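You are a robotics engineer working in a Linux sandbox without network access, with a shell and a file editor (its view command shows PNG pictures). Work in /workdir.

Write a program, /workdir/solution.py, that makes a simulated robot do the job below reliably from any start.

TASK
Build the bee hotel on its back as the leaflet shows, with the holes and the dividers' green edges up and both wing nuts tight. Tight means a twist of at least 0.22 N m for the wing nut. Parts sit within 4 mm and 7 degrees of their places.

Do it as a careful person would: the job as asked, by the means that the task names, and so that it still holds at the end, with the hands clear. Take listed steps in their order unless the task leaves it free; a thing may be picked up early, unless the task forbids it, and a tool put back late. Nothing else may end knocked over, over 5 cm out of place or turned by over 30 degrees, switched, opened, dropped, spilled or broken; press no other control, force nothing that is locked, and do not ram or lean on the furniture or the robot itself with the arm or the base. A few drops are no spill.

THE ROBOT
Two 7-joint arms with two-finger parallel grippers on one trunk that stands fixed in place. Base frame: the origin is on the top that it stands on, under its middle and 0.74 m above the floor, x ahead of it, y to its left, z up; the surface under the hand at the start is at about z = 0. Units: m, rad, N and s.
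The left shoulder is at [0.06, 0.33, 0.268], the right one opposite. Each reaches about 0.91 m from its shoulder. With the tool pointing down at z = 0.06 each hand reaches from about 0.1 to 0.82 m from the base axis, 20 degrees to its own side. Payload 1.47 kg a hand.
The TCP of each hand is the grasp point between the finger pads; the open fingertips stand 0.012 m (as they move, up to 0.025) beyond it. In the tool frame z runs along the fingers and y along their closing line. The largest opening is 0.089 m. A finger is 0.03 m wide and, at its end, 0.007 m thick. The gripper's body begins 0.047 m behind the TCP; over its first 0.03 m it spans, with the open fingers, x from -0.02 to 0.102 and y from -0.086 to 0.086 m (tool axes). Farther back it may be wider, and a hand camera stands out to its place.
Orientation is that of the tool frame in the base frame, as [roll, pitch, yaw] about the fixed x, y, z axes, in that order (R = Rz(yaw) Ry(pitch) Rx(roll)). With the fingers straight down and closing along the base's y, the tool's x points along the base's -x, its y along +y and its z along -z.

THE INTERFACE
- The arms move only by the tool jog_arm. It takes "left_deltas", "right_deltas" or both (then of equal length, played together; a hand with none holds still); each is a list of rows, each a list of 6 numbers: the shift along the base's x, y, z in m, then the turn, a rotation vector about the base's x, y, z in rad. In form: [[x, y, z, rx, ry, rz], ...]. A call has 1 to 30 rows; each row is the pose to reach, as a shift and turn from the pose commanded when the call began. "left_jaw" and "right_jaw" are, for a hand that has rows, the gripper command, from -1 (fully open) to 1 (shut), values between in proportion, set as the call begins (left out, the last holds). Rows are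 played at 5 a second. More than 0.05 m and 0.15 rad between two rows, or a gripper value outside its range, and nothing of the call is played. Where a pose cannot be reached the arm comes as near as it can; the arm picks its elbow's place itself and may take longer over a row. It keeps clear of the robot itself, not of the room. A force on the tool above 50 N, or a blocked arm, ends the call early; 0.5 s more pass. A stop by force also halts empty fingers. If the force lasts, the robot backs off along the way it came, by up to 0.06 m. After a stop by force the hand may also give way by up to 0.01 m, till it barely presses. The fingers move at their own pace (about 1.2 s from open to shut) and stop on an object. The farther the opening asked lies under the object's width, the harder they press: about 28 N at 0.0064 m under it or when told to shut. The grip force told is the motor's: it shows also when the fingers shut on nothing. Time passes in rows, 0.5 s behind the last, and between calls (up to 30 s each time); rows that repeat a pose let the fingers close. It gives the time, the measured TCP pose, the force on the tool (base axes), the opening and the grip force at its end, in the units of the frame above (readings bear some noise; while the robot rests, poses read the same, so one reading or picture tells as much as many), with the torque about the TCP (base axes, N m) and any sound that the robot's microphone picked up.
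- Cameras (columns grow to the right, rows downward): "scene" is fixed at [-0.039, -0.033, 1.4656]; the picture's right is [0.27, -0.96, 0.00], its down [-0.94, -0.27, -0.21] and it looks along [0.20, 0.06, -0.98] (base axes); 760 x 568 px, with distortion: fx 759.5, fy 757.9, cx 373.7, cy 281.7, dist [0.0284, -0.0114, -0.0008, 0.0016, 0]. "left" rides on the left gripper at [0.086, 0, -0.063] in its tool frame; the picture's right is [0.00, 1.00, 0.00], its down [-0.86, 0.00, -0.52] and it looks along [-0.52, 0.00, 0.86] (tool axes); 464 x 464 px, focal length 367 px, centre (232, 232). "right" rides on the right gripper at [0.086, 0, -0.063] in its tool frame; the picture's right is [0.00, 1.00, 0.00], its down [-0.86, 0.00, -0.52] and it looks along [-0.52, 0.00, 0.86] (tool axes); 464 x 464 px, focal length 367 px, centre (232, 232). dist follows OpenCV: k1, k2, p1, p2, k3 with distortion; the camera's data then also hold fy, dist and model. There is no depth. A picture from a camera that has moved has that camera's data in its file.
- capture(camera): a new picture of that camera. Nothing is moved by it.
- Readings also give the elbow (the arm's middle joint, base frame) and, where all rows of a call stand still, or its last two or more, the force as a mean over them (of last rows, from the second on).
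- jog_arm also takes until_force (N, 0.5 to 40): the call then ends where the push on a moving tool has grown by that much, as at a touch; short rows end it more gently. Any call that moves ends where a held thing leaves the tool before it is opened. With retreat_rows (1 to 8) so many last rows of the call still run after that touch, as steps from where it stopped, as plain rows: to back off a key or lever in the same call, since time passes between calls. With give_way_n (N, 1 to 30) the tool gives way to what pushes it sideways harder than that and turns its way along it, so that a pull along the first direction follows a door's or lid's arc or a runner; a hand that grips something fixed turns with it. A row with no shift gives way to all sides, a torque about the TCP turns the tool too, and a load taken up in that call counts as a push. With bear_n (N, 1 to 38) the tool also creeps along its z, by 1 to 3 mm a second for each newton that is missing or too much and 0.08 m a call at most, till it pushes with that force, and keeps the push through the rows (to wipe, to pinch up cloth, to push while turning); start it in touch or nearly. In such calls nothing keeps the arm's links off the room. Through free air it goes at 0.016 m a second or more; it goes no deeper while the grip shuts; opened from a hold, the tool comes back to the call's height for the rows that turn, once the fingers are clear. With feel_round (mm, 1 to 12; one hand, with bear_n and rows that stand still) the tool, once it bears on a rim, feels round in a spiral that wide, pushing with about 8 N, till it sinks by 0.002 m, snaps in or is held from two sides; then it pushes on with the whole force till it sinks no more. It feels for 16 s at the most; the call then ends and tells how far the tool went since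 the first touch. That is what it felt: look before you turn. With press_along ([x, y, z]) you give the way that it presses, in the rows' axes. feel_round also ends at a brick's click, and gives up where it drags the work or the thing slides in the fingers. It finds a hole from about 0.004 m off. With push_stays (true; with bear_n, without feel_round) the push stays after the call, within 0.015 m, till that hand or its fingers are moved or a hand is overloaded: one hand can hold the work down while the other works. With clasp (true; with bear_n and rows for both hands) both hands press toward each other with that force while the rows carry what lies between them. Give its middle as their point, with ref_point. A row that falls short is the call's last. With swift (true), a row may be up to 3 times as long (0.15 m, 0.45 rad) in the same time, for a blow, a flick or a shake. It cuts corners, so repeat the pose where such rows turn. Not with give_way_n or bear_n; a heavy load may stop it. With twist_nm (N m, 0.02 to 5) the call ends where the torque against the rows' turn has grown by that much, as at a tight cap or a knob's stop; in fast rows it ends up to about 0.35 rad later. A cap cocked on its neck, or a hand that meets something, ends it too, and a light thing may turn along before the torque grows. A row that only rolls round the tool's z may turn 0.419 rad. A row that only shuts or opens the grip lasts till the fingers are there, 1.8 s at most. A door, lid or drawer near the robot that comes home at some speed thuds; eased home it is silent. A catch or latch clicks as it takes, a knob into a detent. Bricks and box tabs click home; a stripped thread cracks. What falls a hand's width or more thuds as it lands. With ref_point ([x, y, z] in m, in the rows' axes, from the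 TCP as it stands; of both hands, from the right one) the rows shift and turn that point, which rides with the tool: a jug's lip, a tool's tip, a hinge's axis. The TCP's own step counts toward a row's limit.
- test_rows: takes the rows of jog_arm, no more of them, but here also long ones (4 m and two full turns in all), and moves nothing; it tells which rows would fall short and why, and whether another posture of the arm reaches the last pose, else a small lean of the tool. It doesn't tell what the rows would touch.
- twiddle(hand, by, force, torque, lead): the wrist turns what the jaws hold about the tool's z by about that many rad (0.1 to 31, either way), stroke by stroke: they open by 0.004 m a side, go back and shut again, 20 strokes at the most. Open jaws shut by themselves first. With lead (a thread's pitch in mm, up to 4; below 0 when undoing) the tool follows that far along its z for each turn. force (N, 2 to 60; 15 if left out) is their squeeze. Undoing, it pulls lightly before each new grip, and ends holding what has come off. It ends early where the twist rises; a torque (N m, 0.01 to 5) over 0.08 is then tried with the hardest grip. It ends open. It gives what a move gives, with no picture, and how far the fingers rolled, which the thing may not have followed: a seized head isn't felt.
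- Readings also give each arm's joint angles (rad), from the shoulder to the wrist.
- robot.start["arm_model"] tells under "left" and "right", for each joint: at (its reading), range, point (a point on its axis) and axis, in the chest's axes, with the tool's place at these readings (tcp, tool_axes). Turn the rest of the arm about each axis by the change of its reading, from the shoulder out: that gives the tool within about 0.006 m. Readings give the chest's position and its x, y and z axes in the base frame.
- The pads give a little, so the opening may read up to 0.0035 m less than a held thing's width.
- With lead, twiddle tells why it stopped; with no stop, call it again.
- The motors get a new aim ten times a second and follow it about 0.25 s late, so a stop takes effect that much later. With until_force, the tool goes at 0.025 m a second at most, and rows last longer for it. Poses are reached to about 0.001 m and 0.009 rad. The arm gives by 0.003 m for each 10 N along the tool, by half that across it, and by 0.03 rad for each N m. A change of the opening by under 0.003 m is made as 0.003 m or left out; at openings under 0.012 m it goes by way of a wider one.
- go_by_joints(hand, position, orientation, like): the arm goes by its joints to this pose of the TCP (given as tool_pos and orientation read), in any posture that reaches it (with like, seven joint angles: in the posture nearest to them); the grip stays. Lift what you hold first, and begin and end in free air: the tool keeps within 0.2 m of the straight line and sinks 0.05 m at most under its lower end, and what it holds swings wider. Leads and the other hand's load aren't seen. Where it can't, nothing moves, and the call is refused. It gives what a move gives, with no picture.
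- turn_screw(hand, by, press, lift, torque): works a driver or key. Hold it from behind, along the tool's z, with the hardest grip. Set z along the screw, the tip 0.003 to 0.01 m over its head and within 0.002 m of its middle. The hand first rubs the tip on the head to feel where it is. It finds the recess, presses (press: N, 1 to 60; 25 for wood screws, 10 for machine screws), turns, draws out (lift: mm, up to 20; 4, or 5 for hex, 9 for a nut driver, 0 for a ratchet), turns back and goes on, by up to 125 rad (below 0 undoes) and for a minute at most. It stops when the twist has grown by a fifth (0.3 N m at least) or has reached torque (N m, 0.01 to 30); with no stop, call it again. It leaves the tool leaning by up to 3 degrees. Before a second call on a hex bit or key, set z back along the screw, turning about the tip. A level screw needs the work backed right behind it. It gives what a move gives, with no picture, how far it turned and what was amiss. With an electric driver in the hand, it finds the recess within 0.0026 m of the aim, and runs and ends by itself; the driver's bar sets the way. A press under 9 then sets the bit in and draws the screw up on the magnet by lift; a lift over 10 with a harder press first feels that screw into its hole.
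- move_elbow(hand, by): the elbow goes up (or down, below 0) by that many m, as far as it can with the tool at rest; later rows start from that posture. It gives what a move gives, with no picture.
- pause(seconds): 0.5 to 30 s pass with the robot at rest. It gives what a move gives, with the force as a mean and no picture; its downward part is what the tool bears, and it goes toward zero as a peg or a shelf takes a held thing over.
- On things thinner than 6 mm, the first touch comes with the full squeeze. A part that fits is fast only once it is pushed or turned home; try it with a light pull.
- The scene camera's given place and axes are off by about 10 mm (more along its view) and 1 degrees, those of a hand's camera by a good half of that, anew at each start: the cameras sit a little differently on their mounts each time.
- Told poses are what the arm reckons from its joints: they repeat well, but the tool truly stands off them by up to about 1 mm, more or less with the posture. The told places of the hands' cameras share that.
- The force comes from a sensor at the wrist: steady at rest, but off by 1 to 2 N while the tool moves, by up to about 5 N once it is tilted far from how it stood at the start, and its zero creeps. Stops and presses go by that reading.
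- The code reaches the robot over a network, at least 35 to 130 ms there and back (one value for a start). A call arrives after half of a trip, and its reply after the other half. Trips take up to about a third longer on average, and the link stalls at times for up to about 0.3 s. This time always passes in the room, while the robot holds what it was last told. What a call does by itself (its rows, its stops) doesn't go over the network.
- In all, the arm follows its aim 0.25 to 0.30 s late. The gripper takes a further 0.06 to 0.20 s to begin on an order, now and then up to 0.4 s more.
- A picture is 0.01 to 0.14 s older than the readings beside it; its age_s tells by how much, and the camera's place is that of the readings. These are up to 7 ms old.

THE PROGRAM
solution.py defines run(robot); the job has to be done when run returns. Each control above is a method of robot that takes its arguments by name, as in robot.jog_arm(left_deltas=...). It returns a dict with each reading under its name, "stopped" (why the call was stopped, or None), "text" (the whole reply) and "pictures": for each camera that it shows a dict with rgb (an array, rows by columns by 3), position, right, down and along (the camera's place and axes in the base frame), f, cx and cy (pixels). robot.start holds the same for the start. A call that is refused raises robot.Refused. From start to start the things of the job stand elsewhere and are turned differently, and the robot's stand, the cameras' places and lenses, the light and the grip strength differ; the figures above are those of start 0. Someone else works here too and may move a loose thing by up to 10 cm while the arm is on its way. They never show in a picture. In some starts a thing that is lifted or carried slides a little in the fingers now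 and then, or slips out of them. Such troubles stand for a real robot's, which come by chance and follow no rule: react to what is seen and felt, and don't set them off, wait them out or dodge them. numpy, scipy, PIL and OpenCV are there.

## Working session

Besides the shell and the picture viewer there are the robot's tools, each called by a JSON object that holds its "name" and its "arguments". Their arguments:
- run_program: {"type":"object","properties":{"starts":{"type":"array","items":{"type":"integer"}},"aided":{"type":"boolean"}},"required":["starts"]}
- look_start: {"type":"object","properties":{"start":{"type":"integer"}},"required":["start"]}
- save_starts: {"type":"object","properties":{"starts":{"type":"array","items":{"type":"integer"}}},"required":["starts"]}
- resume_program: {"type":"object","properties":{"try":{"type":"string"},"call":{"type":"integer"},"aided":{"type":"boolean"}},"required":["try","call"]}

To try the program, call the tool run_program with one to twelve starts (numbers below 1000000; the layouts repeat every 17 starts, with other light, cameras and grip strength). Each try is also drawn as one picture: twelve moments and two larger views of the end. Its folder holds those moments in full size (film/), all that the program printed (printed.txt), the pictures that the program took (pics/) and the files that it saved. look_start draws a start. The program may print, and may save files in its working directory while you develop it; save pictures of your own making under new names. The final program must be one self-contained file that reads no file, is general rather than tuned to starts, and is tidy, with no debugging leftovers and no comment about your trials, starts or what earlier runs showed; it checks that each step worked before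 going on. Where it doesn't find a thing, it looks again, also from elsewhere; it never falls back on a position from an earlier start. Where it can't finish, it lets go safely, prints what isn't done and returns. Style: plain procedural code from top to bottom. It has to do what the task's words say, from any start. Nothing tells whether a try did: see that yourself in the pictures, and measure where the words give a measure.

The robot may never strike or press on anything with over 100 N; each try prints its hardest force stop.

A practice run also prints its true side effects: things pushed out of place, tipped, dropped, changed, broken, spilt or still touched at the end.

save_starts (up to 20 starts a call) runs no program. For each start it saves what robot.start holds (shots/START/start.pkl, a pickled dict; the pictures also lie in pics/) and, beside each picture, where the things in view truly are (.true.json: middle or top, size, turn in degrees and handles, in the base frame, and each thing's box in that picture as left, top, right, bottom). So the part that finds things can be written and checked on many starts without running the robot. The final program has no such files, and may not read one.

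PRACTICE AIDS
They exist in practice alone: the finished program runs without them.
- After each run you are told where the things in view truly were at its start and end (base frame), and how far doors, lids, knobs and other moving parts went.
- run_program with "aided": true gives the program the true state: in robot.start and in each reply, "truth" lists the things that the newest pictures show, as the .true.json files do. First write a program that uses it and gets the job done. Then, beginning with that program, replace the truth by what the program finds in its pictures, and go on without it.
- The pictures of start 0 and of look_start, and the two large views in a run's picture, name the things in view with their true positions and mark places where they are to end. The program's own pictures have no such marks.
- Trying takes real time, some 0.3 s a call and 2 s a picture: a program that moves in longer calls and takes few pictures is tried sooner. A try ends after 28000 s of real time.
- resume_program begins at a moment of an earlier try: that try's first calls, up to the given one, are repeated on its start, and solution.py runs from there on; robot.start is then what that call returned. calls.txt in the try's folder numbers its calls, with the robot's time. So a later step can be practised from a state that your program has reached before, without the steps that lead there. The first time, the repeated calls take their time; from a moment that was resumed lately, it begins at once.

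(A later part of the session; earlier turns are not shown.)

{"name": "run_program", "arguments": {"starts": [0,1,3,5,7,12], "aided": true}}

```text
start 0: the program ran to its end; ended at 344 s after 222 calls; force stops 0; side effects: none; picture: runs/030_start0/film.png
truly, at the start (base frame, m): hotel case middle [0.408, 0.051, 0.053], turned -87.0 degrees; long divider middle [0.318, 0.35, 0.039], turned -90.0 degrees; short divider middle [0.242, 0.35, 0.039], turned -90.0 degrees; short divider middle [0.28, 0.35, 0.039], turned -90.0 degrees; drilled block middle [0.203, 0.121, 0.033], turned 138.0 degrees; drilled block middle [0.512, -0.115, 0.033], turned -31.0 degrees; drilled log middle [0.254, -0.283, 0.033], turned -4.0 degrees; drilled log middle [0.364, -0.208, 0.033], turned -82.0 degrees; cane bundle middle [0.272, -0.195, 0.033], turned 85.0 degrees; cane bundle middle [0.147, -0.131, 0.033], turned -136.0 degrees; mesh guard middle [0.45, 0.432, 0.01], turned 97.0 degrees; wing nut middle [0.217, -0.047, 0.008], turned -136.0 degrees; wing nut middle [0.312, -0.359, 0.008], turned 93.0 degrees
truly, at the end (base frame, m): hotel case middle [0.407, 0.051, 0.053], turned -87.0 degrees; long divider middle [0.377, 0.05, 0.041], turned -87.0 degrees; short divider middle [0.377, 0.022, 0.041], turned -177.0 degrees; short divider middle [0.374, 0.078, 0.041], turned -177.0 degrees; drilled block middle [0.203, 0.121, 0.033], turned 138.0 degrees; drilled block middle [0.512, -0.115, 0.033], turned -31.0 degrees; drilled log middle [0.254, -0.283, 0.033], turned -4.0 degrees; drilled log middle [0.364, -0.208, 0.033], turned -82.0 degrees; cane bundle middle [0.272, -0.195, 0.033], turned 85.0 degrees; cane bundle middle [0.147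, -0.131, 0.033], turned -136.0 degrees; mesh guard middle [0.45, 0.432, 0.01], turned 97.0 degrees; wing nut middle [0.217, -0.047, 0.008], turned -136.0 degrees; wing nut middle [0.312, -0.359, 0.008], turned 93.0 degrees

start 1: the program ran to its end; ended at 311 s after 177 calls; force stops 0; side effects: none; picture: runs/030_start1/film.png
truly, at the start (base frame, m): hotel case middle [0.353, 0.007, 0.053], turned -101.0 degrees; long divider middle [0.268, 0.3, 0.039], turned -90.0 degrees; short divider middle [0.192, 0.3, 0.039], turned -90.0 degrees; short divider middle [0.23, 0.3, 0.039], turned -90.0 degrees; drilled block middle [0.294, -0.214, 0.033], turned 20.0 degrees; drilled block middle [0.171, 0.084, 0.033], turned 130.0 degrees; drilled log middle [0.173, -0.223, 0.033], turned 126.0 degrees; drilled log middle [0.193, -0.377, 0.033], turned -101.0 degrees; cane bundle middle [0.412, -0.383, 0.033], turned 145.0 degrees; cane bundle middle [0.374, -0.248, 0.033], turned -110.0 degrees; mesh guard middle [0.497, 0.399, 0.01], turned -63.0 degrees; wing nut middle [0.076, 0.191, 0.008], turned -145.0 degrees; wing nut middle [0.164, 0.018, 0.008], turned -158.0 degrees; leaflet middle [0.593, 0.01, 0.133], turned -92.0 degrees
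truly, at the end (base frame, m): hotel case middle [0.355, 0.009, 0.053], turned -101.0 degrees; long divider middle [0.324, 0.015, 0.041], turned -101.0 degrees; short divider middle [0.329, 0.043, 0.041], turned 169.0 degrees; short divider middle [0.319, -0.012, 0.041], turned 169.0 degrees; drilled block middle [0.294, -0.214, 0.033], turned 20.0 degrees; drilled block middle [0.171, 0.084, 0.033], turned 130.0 degrees; drilled log middle [0.173, -0.223, 0.033], turned 126.0 degrees; drilled log middle [0.193, -0.377, 0.033], turned -101.0 degrees; cane bundle middle [0.412, -0.383, 0.033], turned 145.0 degrees; cane bundle middle [0.374, -0.248, 0.033], turned -110.0 degrees; mesh guard middle [0.497, 0.399, 0.01], turned -63.0 degrees; wing nut middle [0.076, 0.191, 0.008], turned -145.0 degrees; wing nut middle [0.164, 0.018, 0.008], turned -158.0 degrees

start 3: the program ran to its end; ended at 302 s after 171 calls; force stops 0; side effects: none; picture: runs/030_start3/film.png
truly, at the start (base frame, m): hotel case middle [0.4, 0.068, 0.053], turned -82.0 degrees; long divider middle [0.318, 0.35, 0.039], turned -90.0 degrees; short divider middle [0.242, 0.35, 0.039], turned -90.0 degrees; short divider middle [0.28, 0.35, 0.039], turned -90.0 degrees; drilled block middle [0.236, 0.206, 0.033], turned 67.0 degrees; drilled block middle [0.135, -0.197, 0.033], turned 11.0 degrees; drilled log middle [0.238, 0.017, 0.033], turned 19.0 degrees; drilled log middle [0.477, -0.185, 0.033], turned -131.0 degrees; cane bundle middle [0.274, -0.23, 0.033], turned -175.0 degrees; cane bundle middle [0.544, -0.325, 0.033], turned -70.0 degrees; mesh guard middle [0.434, 0.517, 0.01], turned 94.0 degrees; wing nut middle [0.382, -0.34, 0.008], turned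 -129.0 degrees; wing nut middle [0.166, 0.109, 0.008], turned 109.0 degrees; leaflet middle [0.655, 0.2, 0.133], turned -88.0 degrees
truly, at the end (base frame, m): hotel case middle [0.399, 0.069, 0.053], turned -82.0 degrees; long divider middle [0.369, 0.065, 0.041], turned -82.0 degrees; short divider middle [0.373, 0.037, 0.041], turned -172.0 degrees; short divider middle [0.364, 0.093, 0.041], turned -172.0 degrees; drilled block middle [0.236, 0.206, 0.033], turned 67.0 degrees; drilled block middle [0.135, -0.197, 0.033], turned 11.0 degrees; drilled log middle [0.238, 0.017, 0.033], turned 19.0 degrees; drilled log middle [0.477, -0.185, 0.033], turned -131.0 degrees; cane bundle middle [0.274, -0.23, 0.033], turned -175.0 degrees; cane bundle middle [0.544, -0.325, 0.033], turned -70.0 degrees; mesh guard middle [0.434, 0.517, 0.01], turned 94.0 degrees; wing nut middle [0.382, -0.34, 0.008], turned -129.0 degrees; wing nut middle [0.166, 0.109, 0.008], turned 109.0 degrees

start 5: the program ran to its end; ended at 290 s after 167 calls; force stops 0; side effects: none; picture: runs/030_start5/film.png
truly, at the start (base frame, m): hotel case middle [0.278, 0.126, 0.053], turned -171.0 degrees; long divider middle [0.318, 0.35, 0.039], turned -90.0 degrees; short divider middle [0.242, 0.35, 0.039], turned -90.0 degrees; short divider middle [0.28, 0.35, 0.039], turned -90.0 degrees; drilled block middle [0.317, -0.059, 0.033], turned -163.0 degrees; drilled block middle [0.123, -0.099, 0.033], turned 147.0 degrees; drilled log middle [0.49, 0.11, 0.033], turned 173.0 degrees; drilled log middle [0.316, -0.265, 0.033], turned -174.0 degrees; cane bundle middle [0.437, -0.186, 0.033], turned 48.0 degrees; cane bundle middle [0.469, -0.033, 0.033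], turned 85.0 degrees; mesh guard middle [0.56, 0.465, 0.01], turned -148.0 degrees; wing nut middle [0.405, -0.3, 0.008], turned -80.0 degrees; wing nut middle [0.233, -0.361, 0.008], turned 43.0 degrees; leaflet middle [0.671, 0.108, 0.133], turned -92.0 degrees
truly, at the end (base frame, m): hotel case middle [0.278, 0.126, 0.053], turned -171.0 degrees; long divider middle [0.273, 0.157, 0.041], turned -171.0 degrees; short divider middle [0.246, 0.152, 0.041], turned -81.0 degrees; short divider middle [0.301, 0.161, 0.041], turned -81.0 degrees; drilled block middle [0.317, -0.059, 0.033], turned -163.0 degrees; drilled block middle [0.123, -0.099, 0.033], turned 147.0 degrees; drilled log middle [0.49, 0.11, 0.033], turned 173.0 degrees; drilled log middle [0.316, -0.265, 0.033], turned -174.0 degrees; cane bundle middle [0.437, -0.186, 0.033], turned 48.0 degrees; cane bundle middle [0.469, -0.033, 0.033], turned 85.0 degrees; mesh guard middle [0.56, 0.465, 0.01], turned -148.0 degrees; wing nut middle [0.405, -0.3, 0.008], turned -80.0 degrees; wing nut middle [0.233, -0.361, 0.008], turned 43.0 degrees

start 7: the program ran to its end; ended at 345 s after 207 calls; force stops 0; side effects: none; picture: runs/030_start7/film.png
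truly, at the start (base frame, m): hotel case middle [0.241, 0.043, 0.053], turned 115.0 degrees; long divider middle [0.318, 0.3, 0.039], turned -90.0 degrees; short divider middle [0.242, 0.3, 0.039], turned -90.0 degrees; short divider middle [0.28, 0.3, 0.039], turned -90.0 degrees; drilled block middle [0.321, -0.368, 0.033], turned -144.0 degrees; drilled block middle [0.411, -0.213, 0.033], turned 118.0 degrees; drilled log middle [0.585, -0.311, 0.033], turned 98.0 degrees; cane bundle middle [0.427, -0.139, 0.033], turned 0.0 degrees; cane bundle middle [0.498, 0.082, 0.033], turned 102.0 degrees; mesh guard middle [0.441, 0.354, 0.01], turned -88.0 degrees; wing nut middle [0.467, -0.044, 0.008], turned 151.0 degrees; wing nut middle [0.279, -0.277, 0.008], turned 167.0 degrees; leaflet middle [0.655, 0.01, 0.133], turned -93.0 degrees
truly, at the end (base frame, m): hotel case middle [0.225, 0.036, 0.053], turned 120.0 degrees; long divider middle [0.252, 0.052, 0.041], turned -60.0 degrees; short divider middle [0.266, 0.029, 0.041], turned -150.0 degrees; short divider middle [0.237, 0.076, 0.041], turned 30.0 degrees; drilled block middle [0.321, -0.368, 0.033], turned -144.0 degrees; drilled block middle [0.411, -0.213, 0.033], turned 118.0 degrees; drilled log middle [0.168, -0.27, 0.033], turned -2.0 degrees; cane bundle middle [0.427, -0.139, 0.033], turned 0.0 degrees; cane bundle middle [0.498, 0.082, 0.033], turned 102.0 degrees; mesh guard middle [0.441, 0.354, 0.01], turned -88.0 degrees; wing nut middle [0.467, -0.044, 0.008], turned 151.0 degrees; wing nut middle [0.279, -0.277, 0.008], turned 167.0 degrees

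start 12: the program ran to its end; ended at 340 s after 201 calls; force stops 0; side effects: none; picture: runs/030_start12/film.png
truly, at the start (base frame, m): hotel case middle [0.406, 0.11, 0.053], turned -77.0 degrees; long divider middle [0.318, 0.35, 0.039], turned -90.0 degrees; short divider middle [0.242, 0.35, 0.039], turned -90.0 degrees; short divider middle [0.28, 0.35, 0.039], turned -90.0 degrees; drilled block middle [0.214, 0.202, 0.033], turned 104.0 degrees; drilled block middle [0.278, -0.187, 0.033], turned -144.0 degrees; drilled log middle [0.221, -0.038, 0.033], turned -96.0 degrees; drilled log middle [0.459, -0.114, 0.033], turned -63.0 degrees; cane bundle middle [0.327, -0.296, 0.033], turned 50.0 degrees; cane bundle middle [0.489, -0.271, 0.033], turned 76.0 degrees; mesh guard middle [0.421, 0.425, 0.01], turned -84.0 degrees; wing nut middle [0.131, -0.036, 0.008], turned -19.0 degrees; wing nut middle [0.174, -0.221, 0.008], turned -123.0 degrees; leaflet middle [0.661, 0.095, 0.133], turned -93.0 degrees
truly, at the end (base frame, m): hotel case middle [0.405, 0.111, 0.053], turned -77.0 degrees; long divider middle [0.375, 0.104, 0.041], turned -77.0 degrees; short divider middle [0.382, 0.077, 0.041], turned -167.0 degrees; short divider middle [0.368, 0.131, 0.041], turned -167.0 degrees; drilled block middle [0.214, 0.202, 0.033], turned 104.0 degrees; drilled block middle [0.278, -0.187, 0.033], turned -144.0 degrees; drilled log middle [0.221, -0.038, 0.033], turned -96.0 degrees; drilled log middle [0.459, -0.114, 0.033], turned -63.0 degrees; cane bundle middle [0.327, -0.296, 0.033], turned 50.0 degrees; cane bundle middle [0.489, -0.271, 0.033], turned 76.0 degrees; mesh guard middle [0.421, 0.425, 0.01], turned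 -84.0 degrees; wing nut middle [0.131, -0.036, 0.008], turned -19.0 degrees; wing nut middle [0.174, -0.221, 0.008], turned -123.0 degrees
```

```bash
cd /workdir; ls; ls runs | tail -30; wc -l src/*.py; cat dev/sum.py
```

```text
dev
pics
runs
shots
solution.py
src
start0
tmp
026_start8
026_start9
027_start0
027_start12
027_start14
027_start2
027_start5
027_start7
028_start17
028_start18
028_start19
028_start20
028_start21
028_start22
028_start23
028_start24
028_start25
028_start26
028_start27
028_start28
029_start0
029_start3
029_start5
029_start7
030_start0
030_start1
030_start12
030_start3
030_start5
030_start7
  107 src/00_head.py
  227 src/10_shapes.py
  192 src/20_vision.py
  190 src/25_find.py
  155 src/30_motion.py
  257 src/40_plan.py
  207 src/50_parts.py
  120 src/52_table.py
  150 src/55_case.py
  169 src/60_nuts.py
   67 src/90_run.py
 1841 total
import sys,re,glob
import numpy as np
for r in sorted(sum([glob.glob(f'/workdir/runs/{a}*') for a in sys.argv[1:]],[])):
    print('==',r.split('/')[-1]); last=''; tests=0
    try: L=open(r+'/log.txt').read().splitlines()
    except: continue
    for l in L:
        w=l.split()
        if len(w)<3: continue
        if w[2]=='pick': last=' '.join(w[3:6])
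        show=False
        if 'test:' in l: tests+=1
        m=re.search(r'in hand (\S+) \[(.*?)\] \[(.*?)\]',l)
        if m:
            s=float(m[1]); d=np.array(m[2].split(),float); a=np.array(m[3].split(),float)
            show= s<0.58 or abs(d).max()>1.6 or abs(a).max()>2.5
        m=re.search(r'near \S+ (\S+) \[(.*?)\]',l)
        if m: show= float(m[1])<0.5 or abs(np.array(m[2].split(),float)).max()>2
        m=re.search(r'   case (\S+) \[(.*?)\]',l)
        if m: show= float(m[1])<0.55 or abs(np.array(m[2].split(),float)).max()>3
        m=re.search(r'sits \D+ (\S+) \[(.*?)\]',l)
        if m: show= float(m[1])<0.65 or abs(np.array(m[2].split(),float)).max()>2.5
        m=re.search(r'short by (\S+) force',l)
        if m: show= float(m[1])>1.5
        m=re.search(r'TRUE \[(.*?)\]',l)
        if m and 'stroke' not in l and 'sits' not in l and abs(np.array(m[1].split(),float)).max()>2.2: show=True
        if re.search('TROUBLE|trouble|fell short|no route|refused|NOTE',l): show=True
        if 'stop:' in l and 'as was asked' not in l and 'torque grew' not in l: show=True
        if show: print('  ',last[:12],'|',re.sub(r'\s+',' ',l)[:170])
    print('   failed tests',tests,'; last:',L[-1][:80])
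```

```bash
cd /workdir; cat src/00_head.py src/10_shapes.py src/20_vision.py
```

```text
"""Build the bee hotel: dividers, blocks, logs, cane bundles, mesh guard and two wing nuts.

Lengths are in metres and angles in radians. A pose is a 4 x 4 matrix in the base frame.
"""
import cv2
import numpy as np
from scipy.optimize import least_squares
from scipy.spatial.transform import Rotation
import pickle, time, traceback  #DEV

PI = np.pi
MM = 0.001
HANDS = ('left', 'right')
SHOULDER = {'left': np.array([0.06, 0.33, 0.268]), 'right': np.array([0.06, -0.33, 0.268])}
SIDE = {'left': 1, 'right': -1}
OTHER = {'left': 'right', 'right': 'left'}
FULL_OPENING = 0.0888
CAMERA = np.array([[0, -0.855931, -0.51709, 0.0862], [1, 0, 0, 0], [0, -0.51709, 0.855931, -0.0625], [0, 0, 0, 1]])

state = {}


class Trouble(Exception):
    """A step didn't work out."""


class Refusal(Trouble):
    """The robot didn't take a call."""


class Lost(Trouble):
    """There is no use in trying again."""


def log(*a):  #DEV
    a = [np.round(x, 4) if isinstance(x, (np.ndarray, float, np.floating)) else x for x in a]  #DEV
    if 'reading' not in state or state.get('offline'):  #DEV
        return print(*a) if state.get('verbose') else None  #DEV
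    with open('log.txt', 'a') as f:  #DEV
        print('%d %.0fs' % (state.get('calls', 0), state['reading']['time']), *a, file=f)  #DEV


# ---------------------------------------------------------------- poses

def wrap(angle, period=2 * PI):
    return (angle + period / 2) % period - period / 2


def norm(v):
    return float(np.linalg.norm(v))


def rigid(position=(0, 0, 0), turn=(0, 0, 0)):
    pose = np.eye(4)
    pose[:3, :3] = Rotation.from_rotvec(turn).as_matrix()
    pose[:3, 3] = position
    return pose


def flat(x, y, yaw, z=0.0):
    return rigid((x, y, z), (0, 0, yaw))


def inverse(pose):
    return np.linalg.inv(pose)


def apply(pose, points):
    return np.asarray(points) @ pose[:3, :3].T + pose[:3, 3]


def yaw_of(pose):
    return float(np.arctan2(pose[1, 0], pose[0, 0]))


def turn_of(pose):
    return Rotation.from_matrix(pose[:3, :3]).as_rotvec()


def shifted(pose, shift):
    return rigid(shift) @ pose


def at_height(pose, z):
    return shifted(pose, (0, 0, z - pose[2, 3]))


def tool_pose(position, heading, tilt=0.0):
    """Fingers down with the camera on the heading's side; a tilt swings the fingers that way."""
    return rigid(position, (0, 0, heading)) @ rigid(turn=(PI, 0, 0)) @ rigid(turn=(0, tilt, 0))


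def lean_and_heading(pose):
    """Split a tool's orientation into a lean from the vertical and a heading."""
    axis = np.cross([0, 0, -1.0], pose[:3, 2])
    lean = axis * np.arctan2(norm(axis), -pose[2, 2]) / max(norm(axis), 1e-9)
    return lean, yaw_of(rigid(turn=-lean) @ pose)


def azimuth(hand, position):
    return float(np.arctan2(position[1] - SHOULDER[hand][1], position[0] - SHOULDER[hand][0]))


def radius(hand, position):
    return norm(np.asarray(position)[:2] - SHOULDER[hand][:2])


# ---------------------------------------------------------------- the parts' shapes (given in mm)

def prism(outline, bottom, top):
    """A convex upright solid as planes; inside, every plane gives a value below zero."""
    outline = np.array(outline, float) * MM
    along = np.roll(outline, -1, 0) - outline
    normals = np.c_[along[:, 1], -along[:, 0]] / np.linalg.norm(along, axis=1)[:, None]
    normals *= np.sign(np.sum(normals * (outline - outline.mean(0)), 1))[:, None]
    sides = np.c_[normals, np.zeros(len(normals)), -np.sum(normals * outline, 1)]
    return np.vstack([sides, [0, 0, 1, -top * MM], [0, 0, -1, bottom * MM]])


def rectangle(x0, x1, y0, y1):
    return [(x0, y0), (x1, y0), (x1, y1), (x0, y1)]


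def circle(x, y, r, count=16):
    return [(x + r * np.cos(a), y + r * np.sin(a)) for a in np.arange(count) * 2 * PI / count]


def ring(r, count):
    return circle(0, 0, r, count)


def box(x0, x1, y0, y1, z0, z1):
    return prism(rectangle(x0, x1, y0, y1), z0, z1)


def loop(outline, z):
    return [((*a, z), (*b, z)) for a, b in zip(outline, outline[1:] + outline[:1])]


def uprights(outline, z0, z1):
    return [((*a, z0), (*a, z1)) for a in outline]


def make_shape(solids, lines, spacing=3.0):
    """Solids that hide things, and points with tangents along the edges that show in a picture."""
    points, tangents = [], []
    for a, b in np.array(lines, float):
        count = max(1, int(norm(b - a) / spacing))
        points.append(a + np.outer((np.arange(count) + 0.5) / count, b - a))
        tangents.append(np.tile((b - a) / norm(b - a), (count, 1)))
    return {'solids': solids, 'points': np.vstack(points) * MM, 'tangents': np.vstack(tangents)}


def placed(solids, pose):
    return [planes @ inverse(pose) for planes in solids]


def fingertip(width):
    """How far the fingers reach beyond the TCP; they swing on links as they shut."""
    return -0.0298 + np.sqrt(0.055 ** 2 - (width / 2 - 0.009) ** 2)


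def finger_solids(width):
    half, tip = width / 2 / MM, fingertip(width) / MM
    return [box(-17.5, 17.5, s * (half - 1.0), s * (half + thick), tip - 90, end)
            for s in (1, -1) for thick, end in ((11, tip + 1.5), (34, tip - 22))]


RIM, FLOOR, STUD_X, STUD_TOP = 74 * MM, 8 * MM, 104 * MM, 105 * MM


def case_shape(inner_edges):
    """The case on its back. Its origin is on the table under the middle of the cells; y points to the roof."""
    rim = rectangle(-92.9, 92.9, -64.7, 64.7)
    solids = [box(-92.9, 92.9, 53, 64.7, 0, 74.4), box(-92.9, 92.9, -64.7, -53, 0, 74.4),
              prism([(-93, 65), (93, 65), (0, 117)], 0, 70.4)]
    lines = loop(rim, 74.4) + loop([(92.9, 57), rim[1], rim[0], (-92.9, 57)], 0)[:3] + uprights(rim[:2], 3, 71)
    lines += loop(circle(0, 87.5, 8.8, 20), 70.4)
    for s in (1, -1):
        post = rectangle(s * 92.9, s * 114.9, -13.9, 13.9)
        roof = [(0, 127.5), (s * 110.2, 65.8), (s * 105.8, 57.8), (0, 117)]
        solids += [box(s * 81, s * 92.9, -64.7, 64.7, 0, 74.4), prism(post, 0, 80.2), prism(roof, 0, 82.1),
                   prism(circle(s * 104, 0, 3.3, 8), 0, 104.4)]
        lines += loop(post, 80.2) + uprights(post[1:3], 3, 77) + loop(circle(s * 104, 0, 3.3, 10), 104.4)
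        lines += loop(roof, 82.1)[:3] + loop(roof, 0)[:2] + uprights(roof[1:3], 3, 80)
        lines.append(((s * 5, 114.2, 70.4), (s * 85, 69.4, 70.4)))
        if inner_edges:
            lines += [((a, s * 53, 73.8), (b, s * 53, 73.8)) for a, b in ((-77, -34), (-22, 22), (34, 77))]
            lines += [((s * 81.1, a, 73.8), (s * 81.1, b, 73.8)) for a, b in ((-49, -6), (6, 49))]
            lines += uprights([(s * 81.1, 4.1), (s * 81.1, -4.1)] + [(x, s * 53) for x in (-32, -23.7, 23.7, 32)], 20, 68)
    return make_shape(solids, lines)


def fingers_shape(width):
    """The lower and the far edge of each finger pad, in the tool's frame."""
    tip = fingertip(width) / MM - 0.9
    return make_shape([], [edge for y in (width / 2 / MM, -width / 2 / MM) for edge in
                           (((-11, y, tip), (11, y, tip)), ((-14.5, y, tip - 3), (-14.5, y, tip - 17)))], 1.0)


def divider_shape(strips):
    """The green strips on top; their short ends count several times."""
    outlines = [loop(rectangle(a, b, -3.05, 3.05), 66) for a, b in strips]
    return make_shape([], [edge for outline in outlines for edge in outline[0::2] + 4 * outline[1::2]], 1.5)


def insert_shape(centres, r):
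    """The holes in the top; the outer edges are rounded and show less exactly."""
    return make_shape([], [edge for x, y in centres for edge in loop(circle(x, y, r, 8), 65)])


def plain_shape(outline):
    """An insert by its outer edges; a round one has none along its sides."""
    lines = loop(outline, 65) + loop(outline, 0) + (uprights(outline, 2, 63) if len(outline) == 4 else [])
    return make_shape([prism(outline, 0, 65)], lines, 2.0)


def lying_shape(outline):
    """An insert on its side, with its holes toward x. From above, a round one is bounded by its flanks."""
    shape = plain_shape(outline)
    if len(outline) > 4:
        flanks = uprights([(0, 23.5), (0, -23.5)], 2, 63)
        shape = make_shape([prism(ring(21, 16), 0, 65)], loop(outline, 65) + loop(outline, 0) + flanks, 2.0)
    return moved_shape(shape, LYING_INSERT)


def guard_shape():
    solids = [box(-115, 115, -10, 10, 5, 17.5)]
    lines = loop(BAR, 19.5) + loop(FRAME, 5.5) + loop(WINDOW, 5.5)
    for s in (1, -1):
        solids += [box(-91, 91, s * 54, s * 65, 0, 5.5), box(s * 81.5, s * 91, -65, 65, 0, 5.5)]
        lines += 2 * loop(circle(s * 104, 0, 4.7, 12), 18)
    return make_shape(solids, lines)


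def nut_side_shape():
    """The outline of a wing nut's wings, which lie along x."""
    lines = [((s * a[0], 1, a[1]), (s * b[0], 1, b[1])) for s in (1, -1) for a, b in zip(WING, WING[1:])]
    return make_shape([prism(ring(6.3, 12), 0, 11)], lines, 1.0)


def nut_top_shape():
    """What shines on a wing nut from above: the top of its hub and the tops of its wings."""
    lines = loop(ring(6.92, 24), 10) + loop(ring(4.21, 16), 10)
    for s in (1, -1):
        lines += [((s * 11, y, 19.8), (s * 16, y, 20.4)) for y in (1.47, -1.47)]
        lines += [((s * 17.9, -1.4, 19), (s * 17.9, 1.4, 19))]
    return make_shape([], lines, 1.0)


def moved_shape(shape, pose):
    return {'solids': placed(shape['solids'], pose), 'points': apply(pose, shape['points']),
            'tangents': shape['tangents'] @ pose[:3, :3].T}


EMPTY_CASE, FILLED_CASE = case_shape(True), case_shape(False)
BAR, FRAME, WINDOW = rectangle(-115, 115, -10, 10), rectangle(-91, 91, -65, 65), rectangle(-81.4, 81.4, -53.7, 53.7)
LONG_STRIPS, SHORT_STRIPS = [(-84.2, -33.3), (-22.8, 22.8), (33.3, 84.2)], [(-56, 56)]
ROUND, SQUARE = ring(23.5, 16), rectangle(-23.5, 23.5, -23.5, 23.5)
OUTLINES = {'block': SQUARE, 'log': ROUND, 'cane bundle': ROUND}
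LYING_INSERT = rigid((-32.5 * MM, 0, 23.5 * MM), (0, PI / 2, 0))
BLOCK_HOLES = [(x, y) for x in (-13.45, 0, 13.45) for y in (-13.45, 0, 13.45)]
LOG_HOLES = [(0, 0)] + ring(12.17, 6)
CANES = [(0, 0)] + ring(9.37, 6) + ring(18.53, 12)
WING = [(8.6, 3.0), (13.1, 4.4), (18.9, 13.3), (18.3, 19.3), (16, 21.1), (11, 20.4), (7, 12.5)]
LYING_NUTS = {name: rigid((0, 0, height * MM), turn) @ rigid((0, 10.5 * MM, 0), (PI / 2, 0, 0)) for name, height, turn in
              (('lying nut', 8, (0, 0, 0)), ('nut on both wings', 6.5, (0.56, 0, 0)),
               ('nut on its left wing', 8, (0, 0.35, 0)), ('nut on its right wing', 8, (0, -0.35, 0)))}
ROOF = [(0, 128.5), (111, 66), (105, 57), (0, 116), (-105, 57), (-111, 66)]
NUT_OUTLINE = np.array([(s * x, 0, z) for s in (1, -1) for x, z in ([(8, 0)] + WING)[::s]]) * MM


def kind_of(shape, size, period, channel, level, pixel, turns, pattern, least, foot=0, bulk=None):
    """size: length, width and height. period: the turn after which it looks the same. foot: the height it stands at.
    pattern: outlines, seen from above at the given level, with the value that the channel has inside them.
    least: the match of the pattern and the share of edges from which on it counts as seen."""
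    x, y, z = size[0] / 2, size[1] / 2, size[2]
    hull = make_shape([], loop(rectangle(-x, x, -y, y), 0) + loop(rectangle(-x, x, -y, y), z), 10)['points']
    return {'shape': shape, 'hull': hull, 'height': z * MM, 'period': period, 'channel': channel, 'level': level * MM,
            'pixel': pixel, 'turns': turns, 'pattern': pattern, 'least': least, 'foot': foot * MM,
            'bulk': [box(-x, x, -y, y, 0, z)] if bulk is None else bulk}


def holes(centres, r, value=0):
    return [(circle(x, y, r), value) for x, y in centres]


KINDS = {
    'case': kind_of(FILLED_CASE, (230, 130, 105), 2 * PI, 'red', 78, 4, 60,
                    [(rectangle(-125, 125, -65, 145), 0), (ROOF, 1)], (0.6, 0.7),
                    bulk=FILLED_CASE['solids'] + [box(-93, 93, -65, 65, 0, 74)]),
    'leaflet': kind_of(None, (430, 210, 275), 2 * PI, 'paper', 0, 5, 120,
                       [(rectangle(-240, 240, -30, 20), 0), (rectangle(-213, 213, 0, 20), 1)], (0.6, 0),
                       bulk=[np.vstack([box(-215, 215, -5, 210, 0, 275), [0, -0.81, 0.587, -0.008]])]),
    'guard': kind_of(guard_shape(), (230, 130, 20), PI, 'green', 9, 3, 36,
                     [(rectangle(-125, 125, -78, 78), 0), (FRAME, 1), (WINDOW, 0), (BAR, 1)], (0.65, 0.6),
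                     bulk=guard_shape()['solids'] + [prism(BAR, 5, 20)]),
    'long divider': kind_of(divider_shape(LONG_STRIPS), (168, 6, 66), PI, 'green', 66, 2, 72,
                            [(rectangle(-100, 100, -13, 13), 0)] + [(rectangle(*s, -4, 4), 1) for s in LONG_STRIPS],
                            (0.83, 0.6), foot=6),
    'short divider': kind_of(divider_shape(SHORT_STRIPS), (112, 6, 66), PI, 'green', 66, 2, 72,
                             [(rectangle(-84, 84, -13, 13), 0), (rectangle(-56, 56, -4, 4), 1)], (0.86, 0.6), foot=6),
    'block': kind_of(insert_shape(BLOCK_HOLES, 3.47), (47, 47, 65), PI / 2, 'light', 65, 1.25, 12,
                     [(ring(22.8, 24), 1)] + holes(BLOCK_HOLES, 3.5), (0.6, 0.87)),
    'log': kind_of(insert_shape(LOG_HOLES, 3.78), (40, 40, 65), PI / 3, 'light', 65, 1.25, 8,
                   [(ring(24, 24), 0), (ring(21.3, 24), 1)] + holes(LOG_HOLES, 3.8), (0.6, 0.87),
                   bulk=[prism(ROUND, 0, 65)]),
    'cane bundle': kind_of(insert_shape(CANES, 3.09), (40, 40, 65), PI / 3, 'light', 65, 1.25, 12,
                           [(ring(22, 24), 0.5)] + holes(CANES, 4.7, 1) + holes(CANES, 3), (0.45, 0.87),
                           bulk=[prism(ROUND, 0, 65)]),
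    'standing nut': kind_of(nut_top_shape(), (38, 16, 21), PI, 'metal', 10, 1.0, 1,
                            [(ring(11, 24), 0), (ring(6.9, 24), 1), (ring(4.2, 24), 0)], (0.5, 0.75)),
    **{name: kind_of(moved_shape(nut_side_shape(), rest), (38, 22, 16), 2 * PI, 'metal', 8, 1.5, 30,
                     [(ring(27, 24), 0), (apply(rest, NUT_OUTLINE)[:, :2] / MM, 1)], (0.6, 0.85))
       for name, rest in LYING_NUTS.items()},
    **{'lying ' + name: kind_of(lying_shape(outline), (65, 47, 47), PI, 'wood', 35, 2.5, 24,
                                [(rectangle(-45, 45, -36, 36), 0), (rectangle(-34, 34, -25, 25), 1)], (0.55, 0.58))
       for name, outline in OUTLINES.items()},
    **{'upturned ' + name: kind_of(plain_shape(outline), (47, 47, 65), PI / 2, 'wood', 55, 2.5, 12 if name == 'block' else 1,
                                   [(np.multiply(outline, 1.55), 0), (np.multiply(outline, 1.06), 1)], (0.55, 0.58),
                                   bulk=[prism(outline, 0, 65)])
       for name, outline in (('block', SQUARE), ('log', ROUND))},
}
DIVIDERS, INSERTS = ('long divider', 'short divider'), ('block', 'log', 'cane bundle')
LYING_INSERTS, UPTURNED_INSERTS = ('lying block', 'lying log', 'lying cane bundle'), ('upturned block', 'upturned log')
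FALLEN_INSERTS = LYING_INSERTS + UPTURNED_INSERTS
NUTS = ('standing nut', *LYING_NUTS)
FAMILIES = (NUTS, INSERTS + FALLEN_INSERTS)
RESTS = {**LYING_NUTS, **{name: LYING_INSERT for name in LYING_INSERTS},
         **{name: rigid((0, 0, 65 * MM), (PI, 0, 0)) for name in UPTURNED_INSERTS}}
ATTITUDES = {name: tuple(other for other in KINDS if other.endswith(name)) for name in ('guard',) + DIVIDERS + INSERTS}
ATTITUDES['standing nut'] = NUTS


# ---------------------------------------------------------------- pictures

def make_view(picture, hand, tool, width):
    """A hand's picture with the tool's pose; the camera's axes are told more finely than the tool's."""
    left, _, right = np.linalg.svd(np.array([picture['right'], picture['down'], picture['along']]).T)
    tool = rigid(tool[:3, 3])
    tool[:3, :3] = left @ right @ CAMERA[:3, :3].T
    image = cv2.GaussianBlur(picture['rgb'].astype(np.float32), (0, 0), 0.6)
    return {'image': image, 'hand': hand, 'tool': tool, 'width': width,
            'focal': picture['f'], 'centre': np.array([picture['cx'], picture['cy']]) - 0.5}


def camera_of(view):
    return view['tool'] @ state['mount'][view['hand']]


def project(view, points, camera=None):
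    seen = apply(inverse(camera_of(view) if camera is None else camera), points)
    return view['centre'] + view['focal'] * seen[..., :2] / np.maximum(seen[..., 2:], 0.005)


def pixel_rays(view, pixels):
    camera = camera_of(view)
    pixels = (np.asarray(pixels, float) - view['centre']) / view['focal']
    return camera[:3, 3], np.concatenate([pixels, np.ones_like(pixels[..., :1])], -1) @ camera[:3, :3].T


def on_level(view, pixels, z):
    origin, rays = pixel_rays(view, pixels)
    return origin + rays * (z - origin[2]) / np.minimum(rays[..., 2:], -0.02)


def sample(image, pixels):
    pixels = np.asarray(pixels, np.float32)
    return cv2.remap(image, pixels[..., 0], pixels[..., 1], cv2.INTER_LINEAR, borderMode=cv2.BORDER_REPLICATE)


def hidden(origin, points, solids):
    """Which points lie behind one of the solids, as seen from the origin."""
    result = np.zeros(len(points), bool)
    for planes in solids:
        height = planes[:, :3] @ origin + planes[:, 3] + 0.2 * MM
        slope = (points - origin) @ planes[:, :3].T
        share = -height / np.where(np.abs(slope) < 1e-12, 1e-12, slope)
        enter = np.max(np.where(slope <= -1e-12, share, 0), 1)
        leave = np.min(np.where(slope > -1e-12, share, 1), 1)
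        result |= enter < leave
    return result


def in_sight(view, points, solids=(), border=3):
    pixels = project(view, points)
    size = np.array(view['image'].shape[1::-1])
    fingers = placed(finger_solids(view['width']), view['tool']) if view['width'] is not None else []
    inside = np.all((pixels > border) & (pixels < size - 1 - border), 1)
    return inside & ~hidden(camera_of(view)[:3, 3], points, fingers + list(solids))


# ---------------------------------------------------------------- fitting shapes to edges

def edge_profiles(view, shape, pose, span, blockers):
    """Edge strength across each visible edge of the shape, in half pixels up to span to both sides."""
    points = apply(pose, shape['points'])
    keep = in_sight(view, points, placed(shape['solids'], pose) + list(blockers))
    pixels = project(view, points)
    along = project(view, apply(pose, shape['points'] + shape['tangents'] * MM)) - pixels
    length = np.linalg.norm(along, axis=1)
    keep &= length > 0.3 * np.median(length)
    if keep.sum() < 4:
        return None
    pixels, along = pixels[keep], along[keep] / length[keep, None]
    across = along[:, ::-1] * [1, -1]
    offsets = np.arange(-2 * span - 2, 2 * span + 3) / 2
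    grid = pixels[:, None] + across[:, None] * offsets[None, :, None]
    colours = sum(sample(view['image'], grid + along[:, None] * s) for s in (-1, 0, 1)) / 3
    strength = np.linalg.norm(colours[:, 2:] - colours[:, :-2], axis=2)
    return {'view': view, 'index': np.flatnonzero(keep), 'points': shape['points'][keep], 'pixels': pixels,
            'across': across, 'offsets': offsets[1:-1], 'strength': strength}


def pick_edges(profile, span):
    """Take the strong edge nearest to where each point is expected."""
    strength, offsets = profile['strength'], profile['offsets'][1:-1]
    before, here, after = strength[:, :-2], strength[:, 1:-1], strength[:, 2:]
    merit = np.where((here >= before) & (here > after), here, 0) * np.exp(-(offsets / span) ** 2)
    rows, best = np.arange(len(here)), merit.argmax(1)
    before, here, after = before[rows, best], here[rows, best], after[rows, best]
    profile['miss'] = offsets[best] + 0.25 * (after - before) / np.maximum(2 * here - before - after, 1e-6)
    profile['weight'] = np.clip((here - 3) / 15, 0, 1) * (merit[rows, best] > 0)
    profile['target'] = np.sum(profile['pixels'] * profile['across'], 1) + profile['miss']
    return profile


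def edge_misses(profile, pose, camera=None):
    pixels = project(profile['view'], apply(pose, profile['points']), camera)
    return np.sum(pixels * profile['across'], 1) - profile['target']


def robust_step(misses, weights, scales, softness):
    """One robust least-squares solution; scales hold each unknown near zero."""
    count = len(scales)
    start = misses(np.zeros(count))
    slopes = np.stack([(misses(step * 1e-5) - start) / 1e-5 for step in np.eye(count)], 1)
    change = np.zeros(count)
    for _ in range(8):
        weight = weights / (1 + ((start + slopes @ change) / softness) ** 2) ** 2
        normal = slopes.T @ (slopes * weight[:, None]) + np.diag(1 / np.asarray(scales) ** 2)
        change = -np.linalg.solve(normal, slopes.T @ (weight * start))
    return change


def nudged(pose, axes, amounts):
    """The pose shifted along (0 to 2) and turned about (3 to 5) its own axes."""
    change = np.zeros(6)
    change[list(axes)] = amounts
    return pose @ rigid(change[:3], change[3:])


def search_pose(view, shape, pose, ranges, blockers=()):
    """Try a grid of small changes, given as {axis: (reach, step)}, and keep the one whose edges match best."""
    outline = edge_profiles(view, shape, pose, 0, blockers)
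    if outline is None:
        return pose
    steps = [np.arange(-round(reach / step), round(reach / step) + 1) * step for reach, step in ranges.values()]
    grid = np.zeros((np.prod([len(step) for step in steps]), 6))
    grid[:, list(ranges)] = np.stack(np.meshgrid(*steps), -1).reshape(-1, len(ranges))
    dx, dy = (cv2.Sobel(view['image'], cv2.CV_32F, *order) / 8 for order in ((1, 0), (0, 1)))
    power = np.sum(dx * dx + dy * dy, 2) + 1e-6
    weight = np.tanh(np.maximum(np.sqrt(power) - 3, 0) / 20) / power
    directions = np.dstack([np.sum(dx * dx - dy * dy, 2) * weight, np.sum(2 * dx * dy, 2) * weight])
    step_in_pixels = ranges[0][1] * view['focal'] / norm(apply(pose, outline['points'].mean(0)) - camera_of(view)[:3, 3])
    directions = cv2.GaussianBlur(directions.astype(np.float32), (0, 0), max(0.8, 0.5 * step_in_pixels))
    x, y = outline['across'].T
    wanted, scores = np.c_[x * x - y * y, 2 * x * y], []
    for part in np.array_split(grid, len(grid) // 500 + 1):
        points = outline['points'] @ Rotation.from_rotvec(part[:, 3:]).as_matrix().transpose(0, 2, 1) + part[:, None, :3]
        scores.append(np.sum(sample(directions, project(view, apply(pose, points))) * wanted, (1, 2)))
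    offset = np.sum((grid[:, list(ranges)] / [reach for reach, _ in ranges.values()]) ** 2, 1)
    return nudged(pose, range(6), grid[np.argmax(np.concatenate(scores) - 0.01 * offset)])


def fit_pose(view, shape, pose, axes, blockers=(), spans=(3, 2, 2), firm=()):
    """Refine the pose along the given axes, and a little along the firm ones. Also returns the share of points
    that lie on an edge."""
    scales = [0.004 if a < 3 else 0.08 for a in axes] + [0.0001 if a < 3 else 0.001 for a in firm]
    axes, share = list(axes) + list(firm), 0.0
    for span in spans:
        profile = edge_profiles(view, shape, pose, span, blockers)
        if profile is None:
            return pose, 0.0
        weights = pick_edges(profile, span)['weight']
        change = robust_step(lambda change: edge_misses(profile, nudged(pose, axes, change)), weights, scales, span * 0.7)
        pose = nudged(pose, axes, change)
        share = float(np.sum(weights * (np.abs(edge_misses(profile, pose)) < 1.0)) / max(len(weights), 20))
    return pose, share


def calibrate_camera(views, case):
    """Find where the camera truly sits on its hand, from views of the case and of the open fingers."""
    if len(views) < 3:
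        raise Trouble('the case cannot be seen from enough sides')
    hand = views[0]['hand']
    state['mount'][hand] = CAMERA
    fingers = fingers_shape(views[0]['width'])
    bare = [dict(view, tool=np.eye(4), width=None) for view in views]
    first = []
    for view in views:
        pose = search_pose(view, EMPTY_CASE, case, {0: (0.022, 0.002), 1: (0.022, 0.002), 2: (0.012, 0.004), 5: (0.06, 0.02)})
        pose, share = fit_pose(view, EMPTY_CASE, pose, range(6), spans=(4, 3, 2))
        if share > 0.55:
            first.append(pick_edges(edge_profiles(view, EMPTY_CASE, pose, 2, ()), 2))
    if len(first) < 3:
        raise Trouble('the case is not seen well enough to check the %s camera' % hand)
    for softness, finger_span in ((20, 0), (6, 0), (2, 0), (2, 6), (2, 3), (1.5, 2)):
        on_case = first if softness > 2 else [pick_edges(edge_profiles(p['view'], EMPTY_CASE, case, 2, ()), 2) for p in first]
        on_fingers = [edge_profiles(view, fingers, np.eye(4), finger_span, ()) for view in bare if finger_span]
        on_fingers = [pick_edges(p, finger_span) for p in on_fingers if p is not None]
        slack = softness / max(finger_span, softness)

        def misses(change):
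            mount = nudged(state['mount'][hand], range(6), change[:6])
            pose = nudged(case, (0, 1, 5), change[6:])
            return np.concatenate([edge_misses(p, pose, p['view']['tool'] @ mount) for p in on_case]
                                  + [edge_misses(p, np.eye(4), mount) * slack for p in on_fingers])

        weights = np.concatenate([p['weight'] for p in on_case] + [4 * p['weight'] for p in on_fingers])
        change = robust_step(misses, weights, [0.01] * 3 + [0.02] * 3 + [0.02, 0.02, 0.1], softness)
        state['mount'][hand] = nudged(state['mount'][hand], range(6), change[:6])
        case = nudged(case, (0, 1, 5), change[6:])
    return case
```

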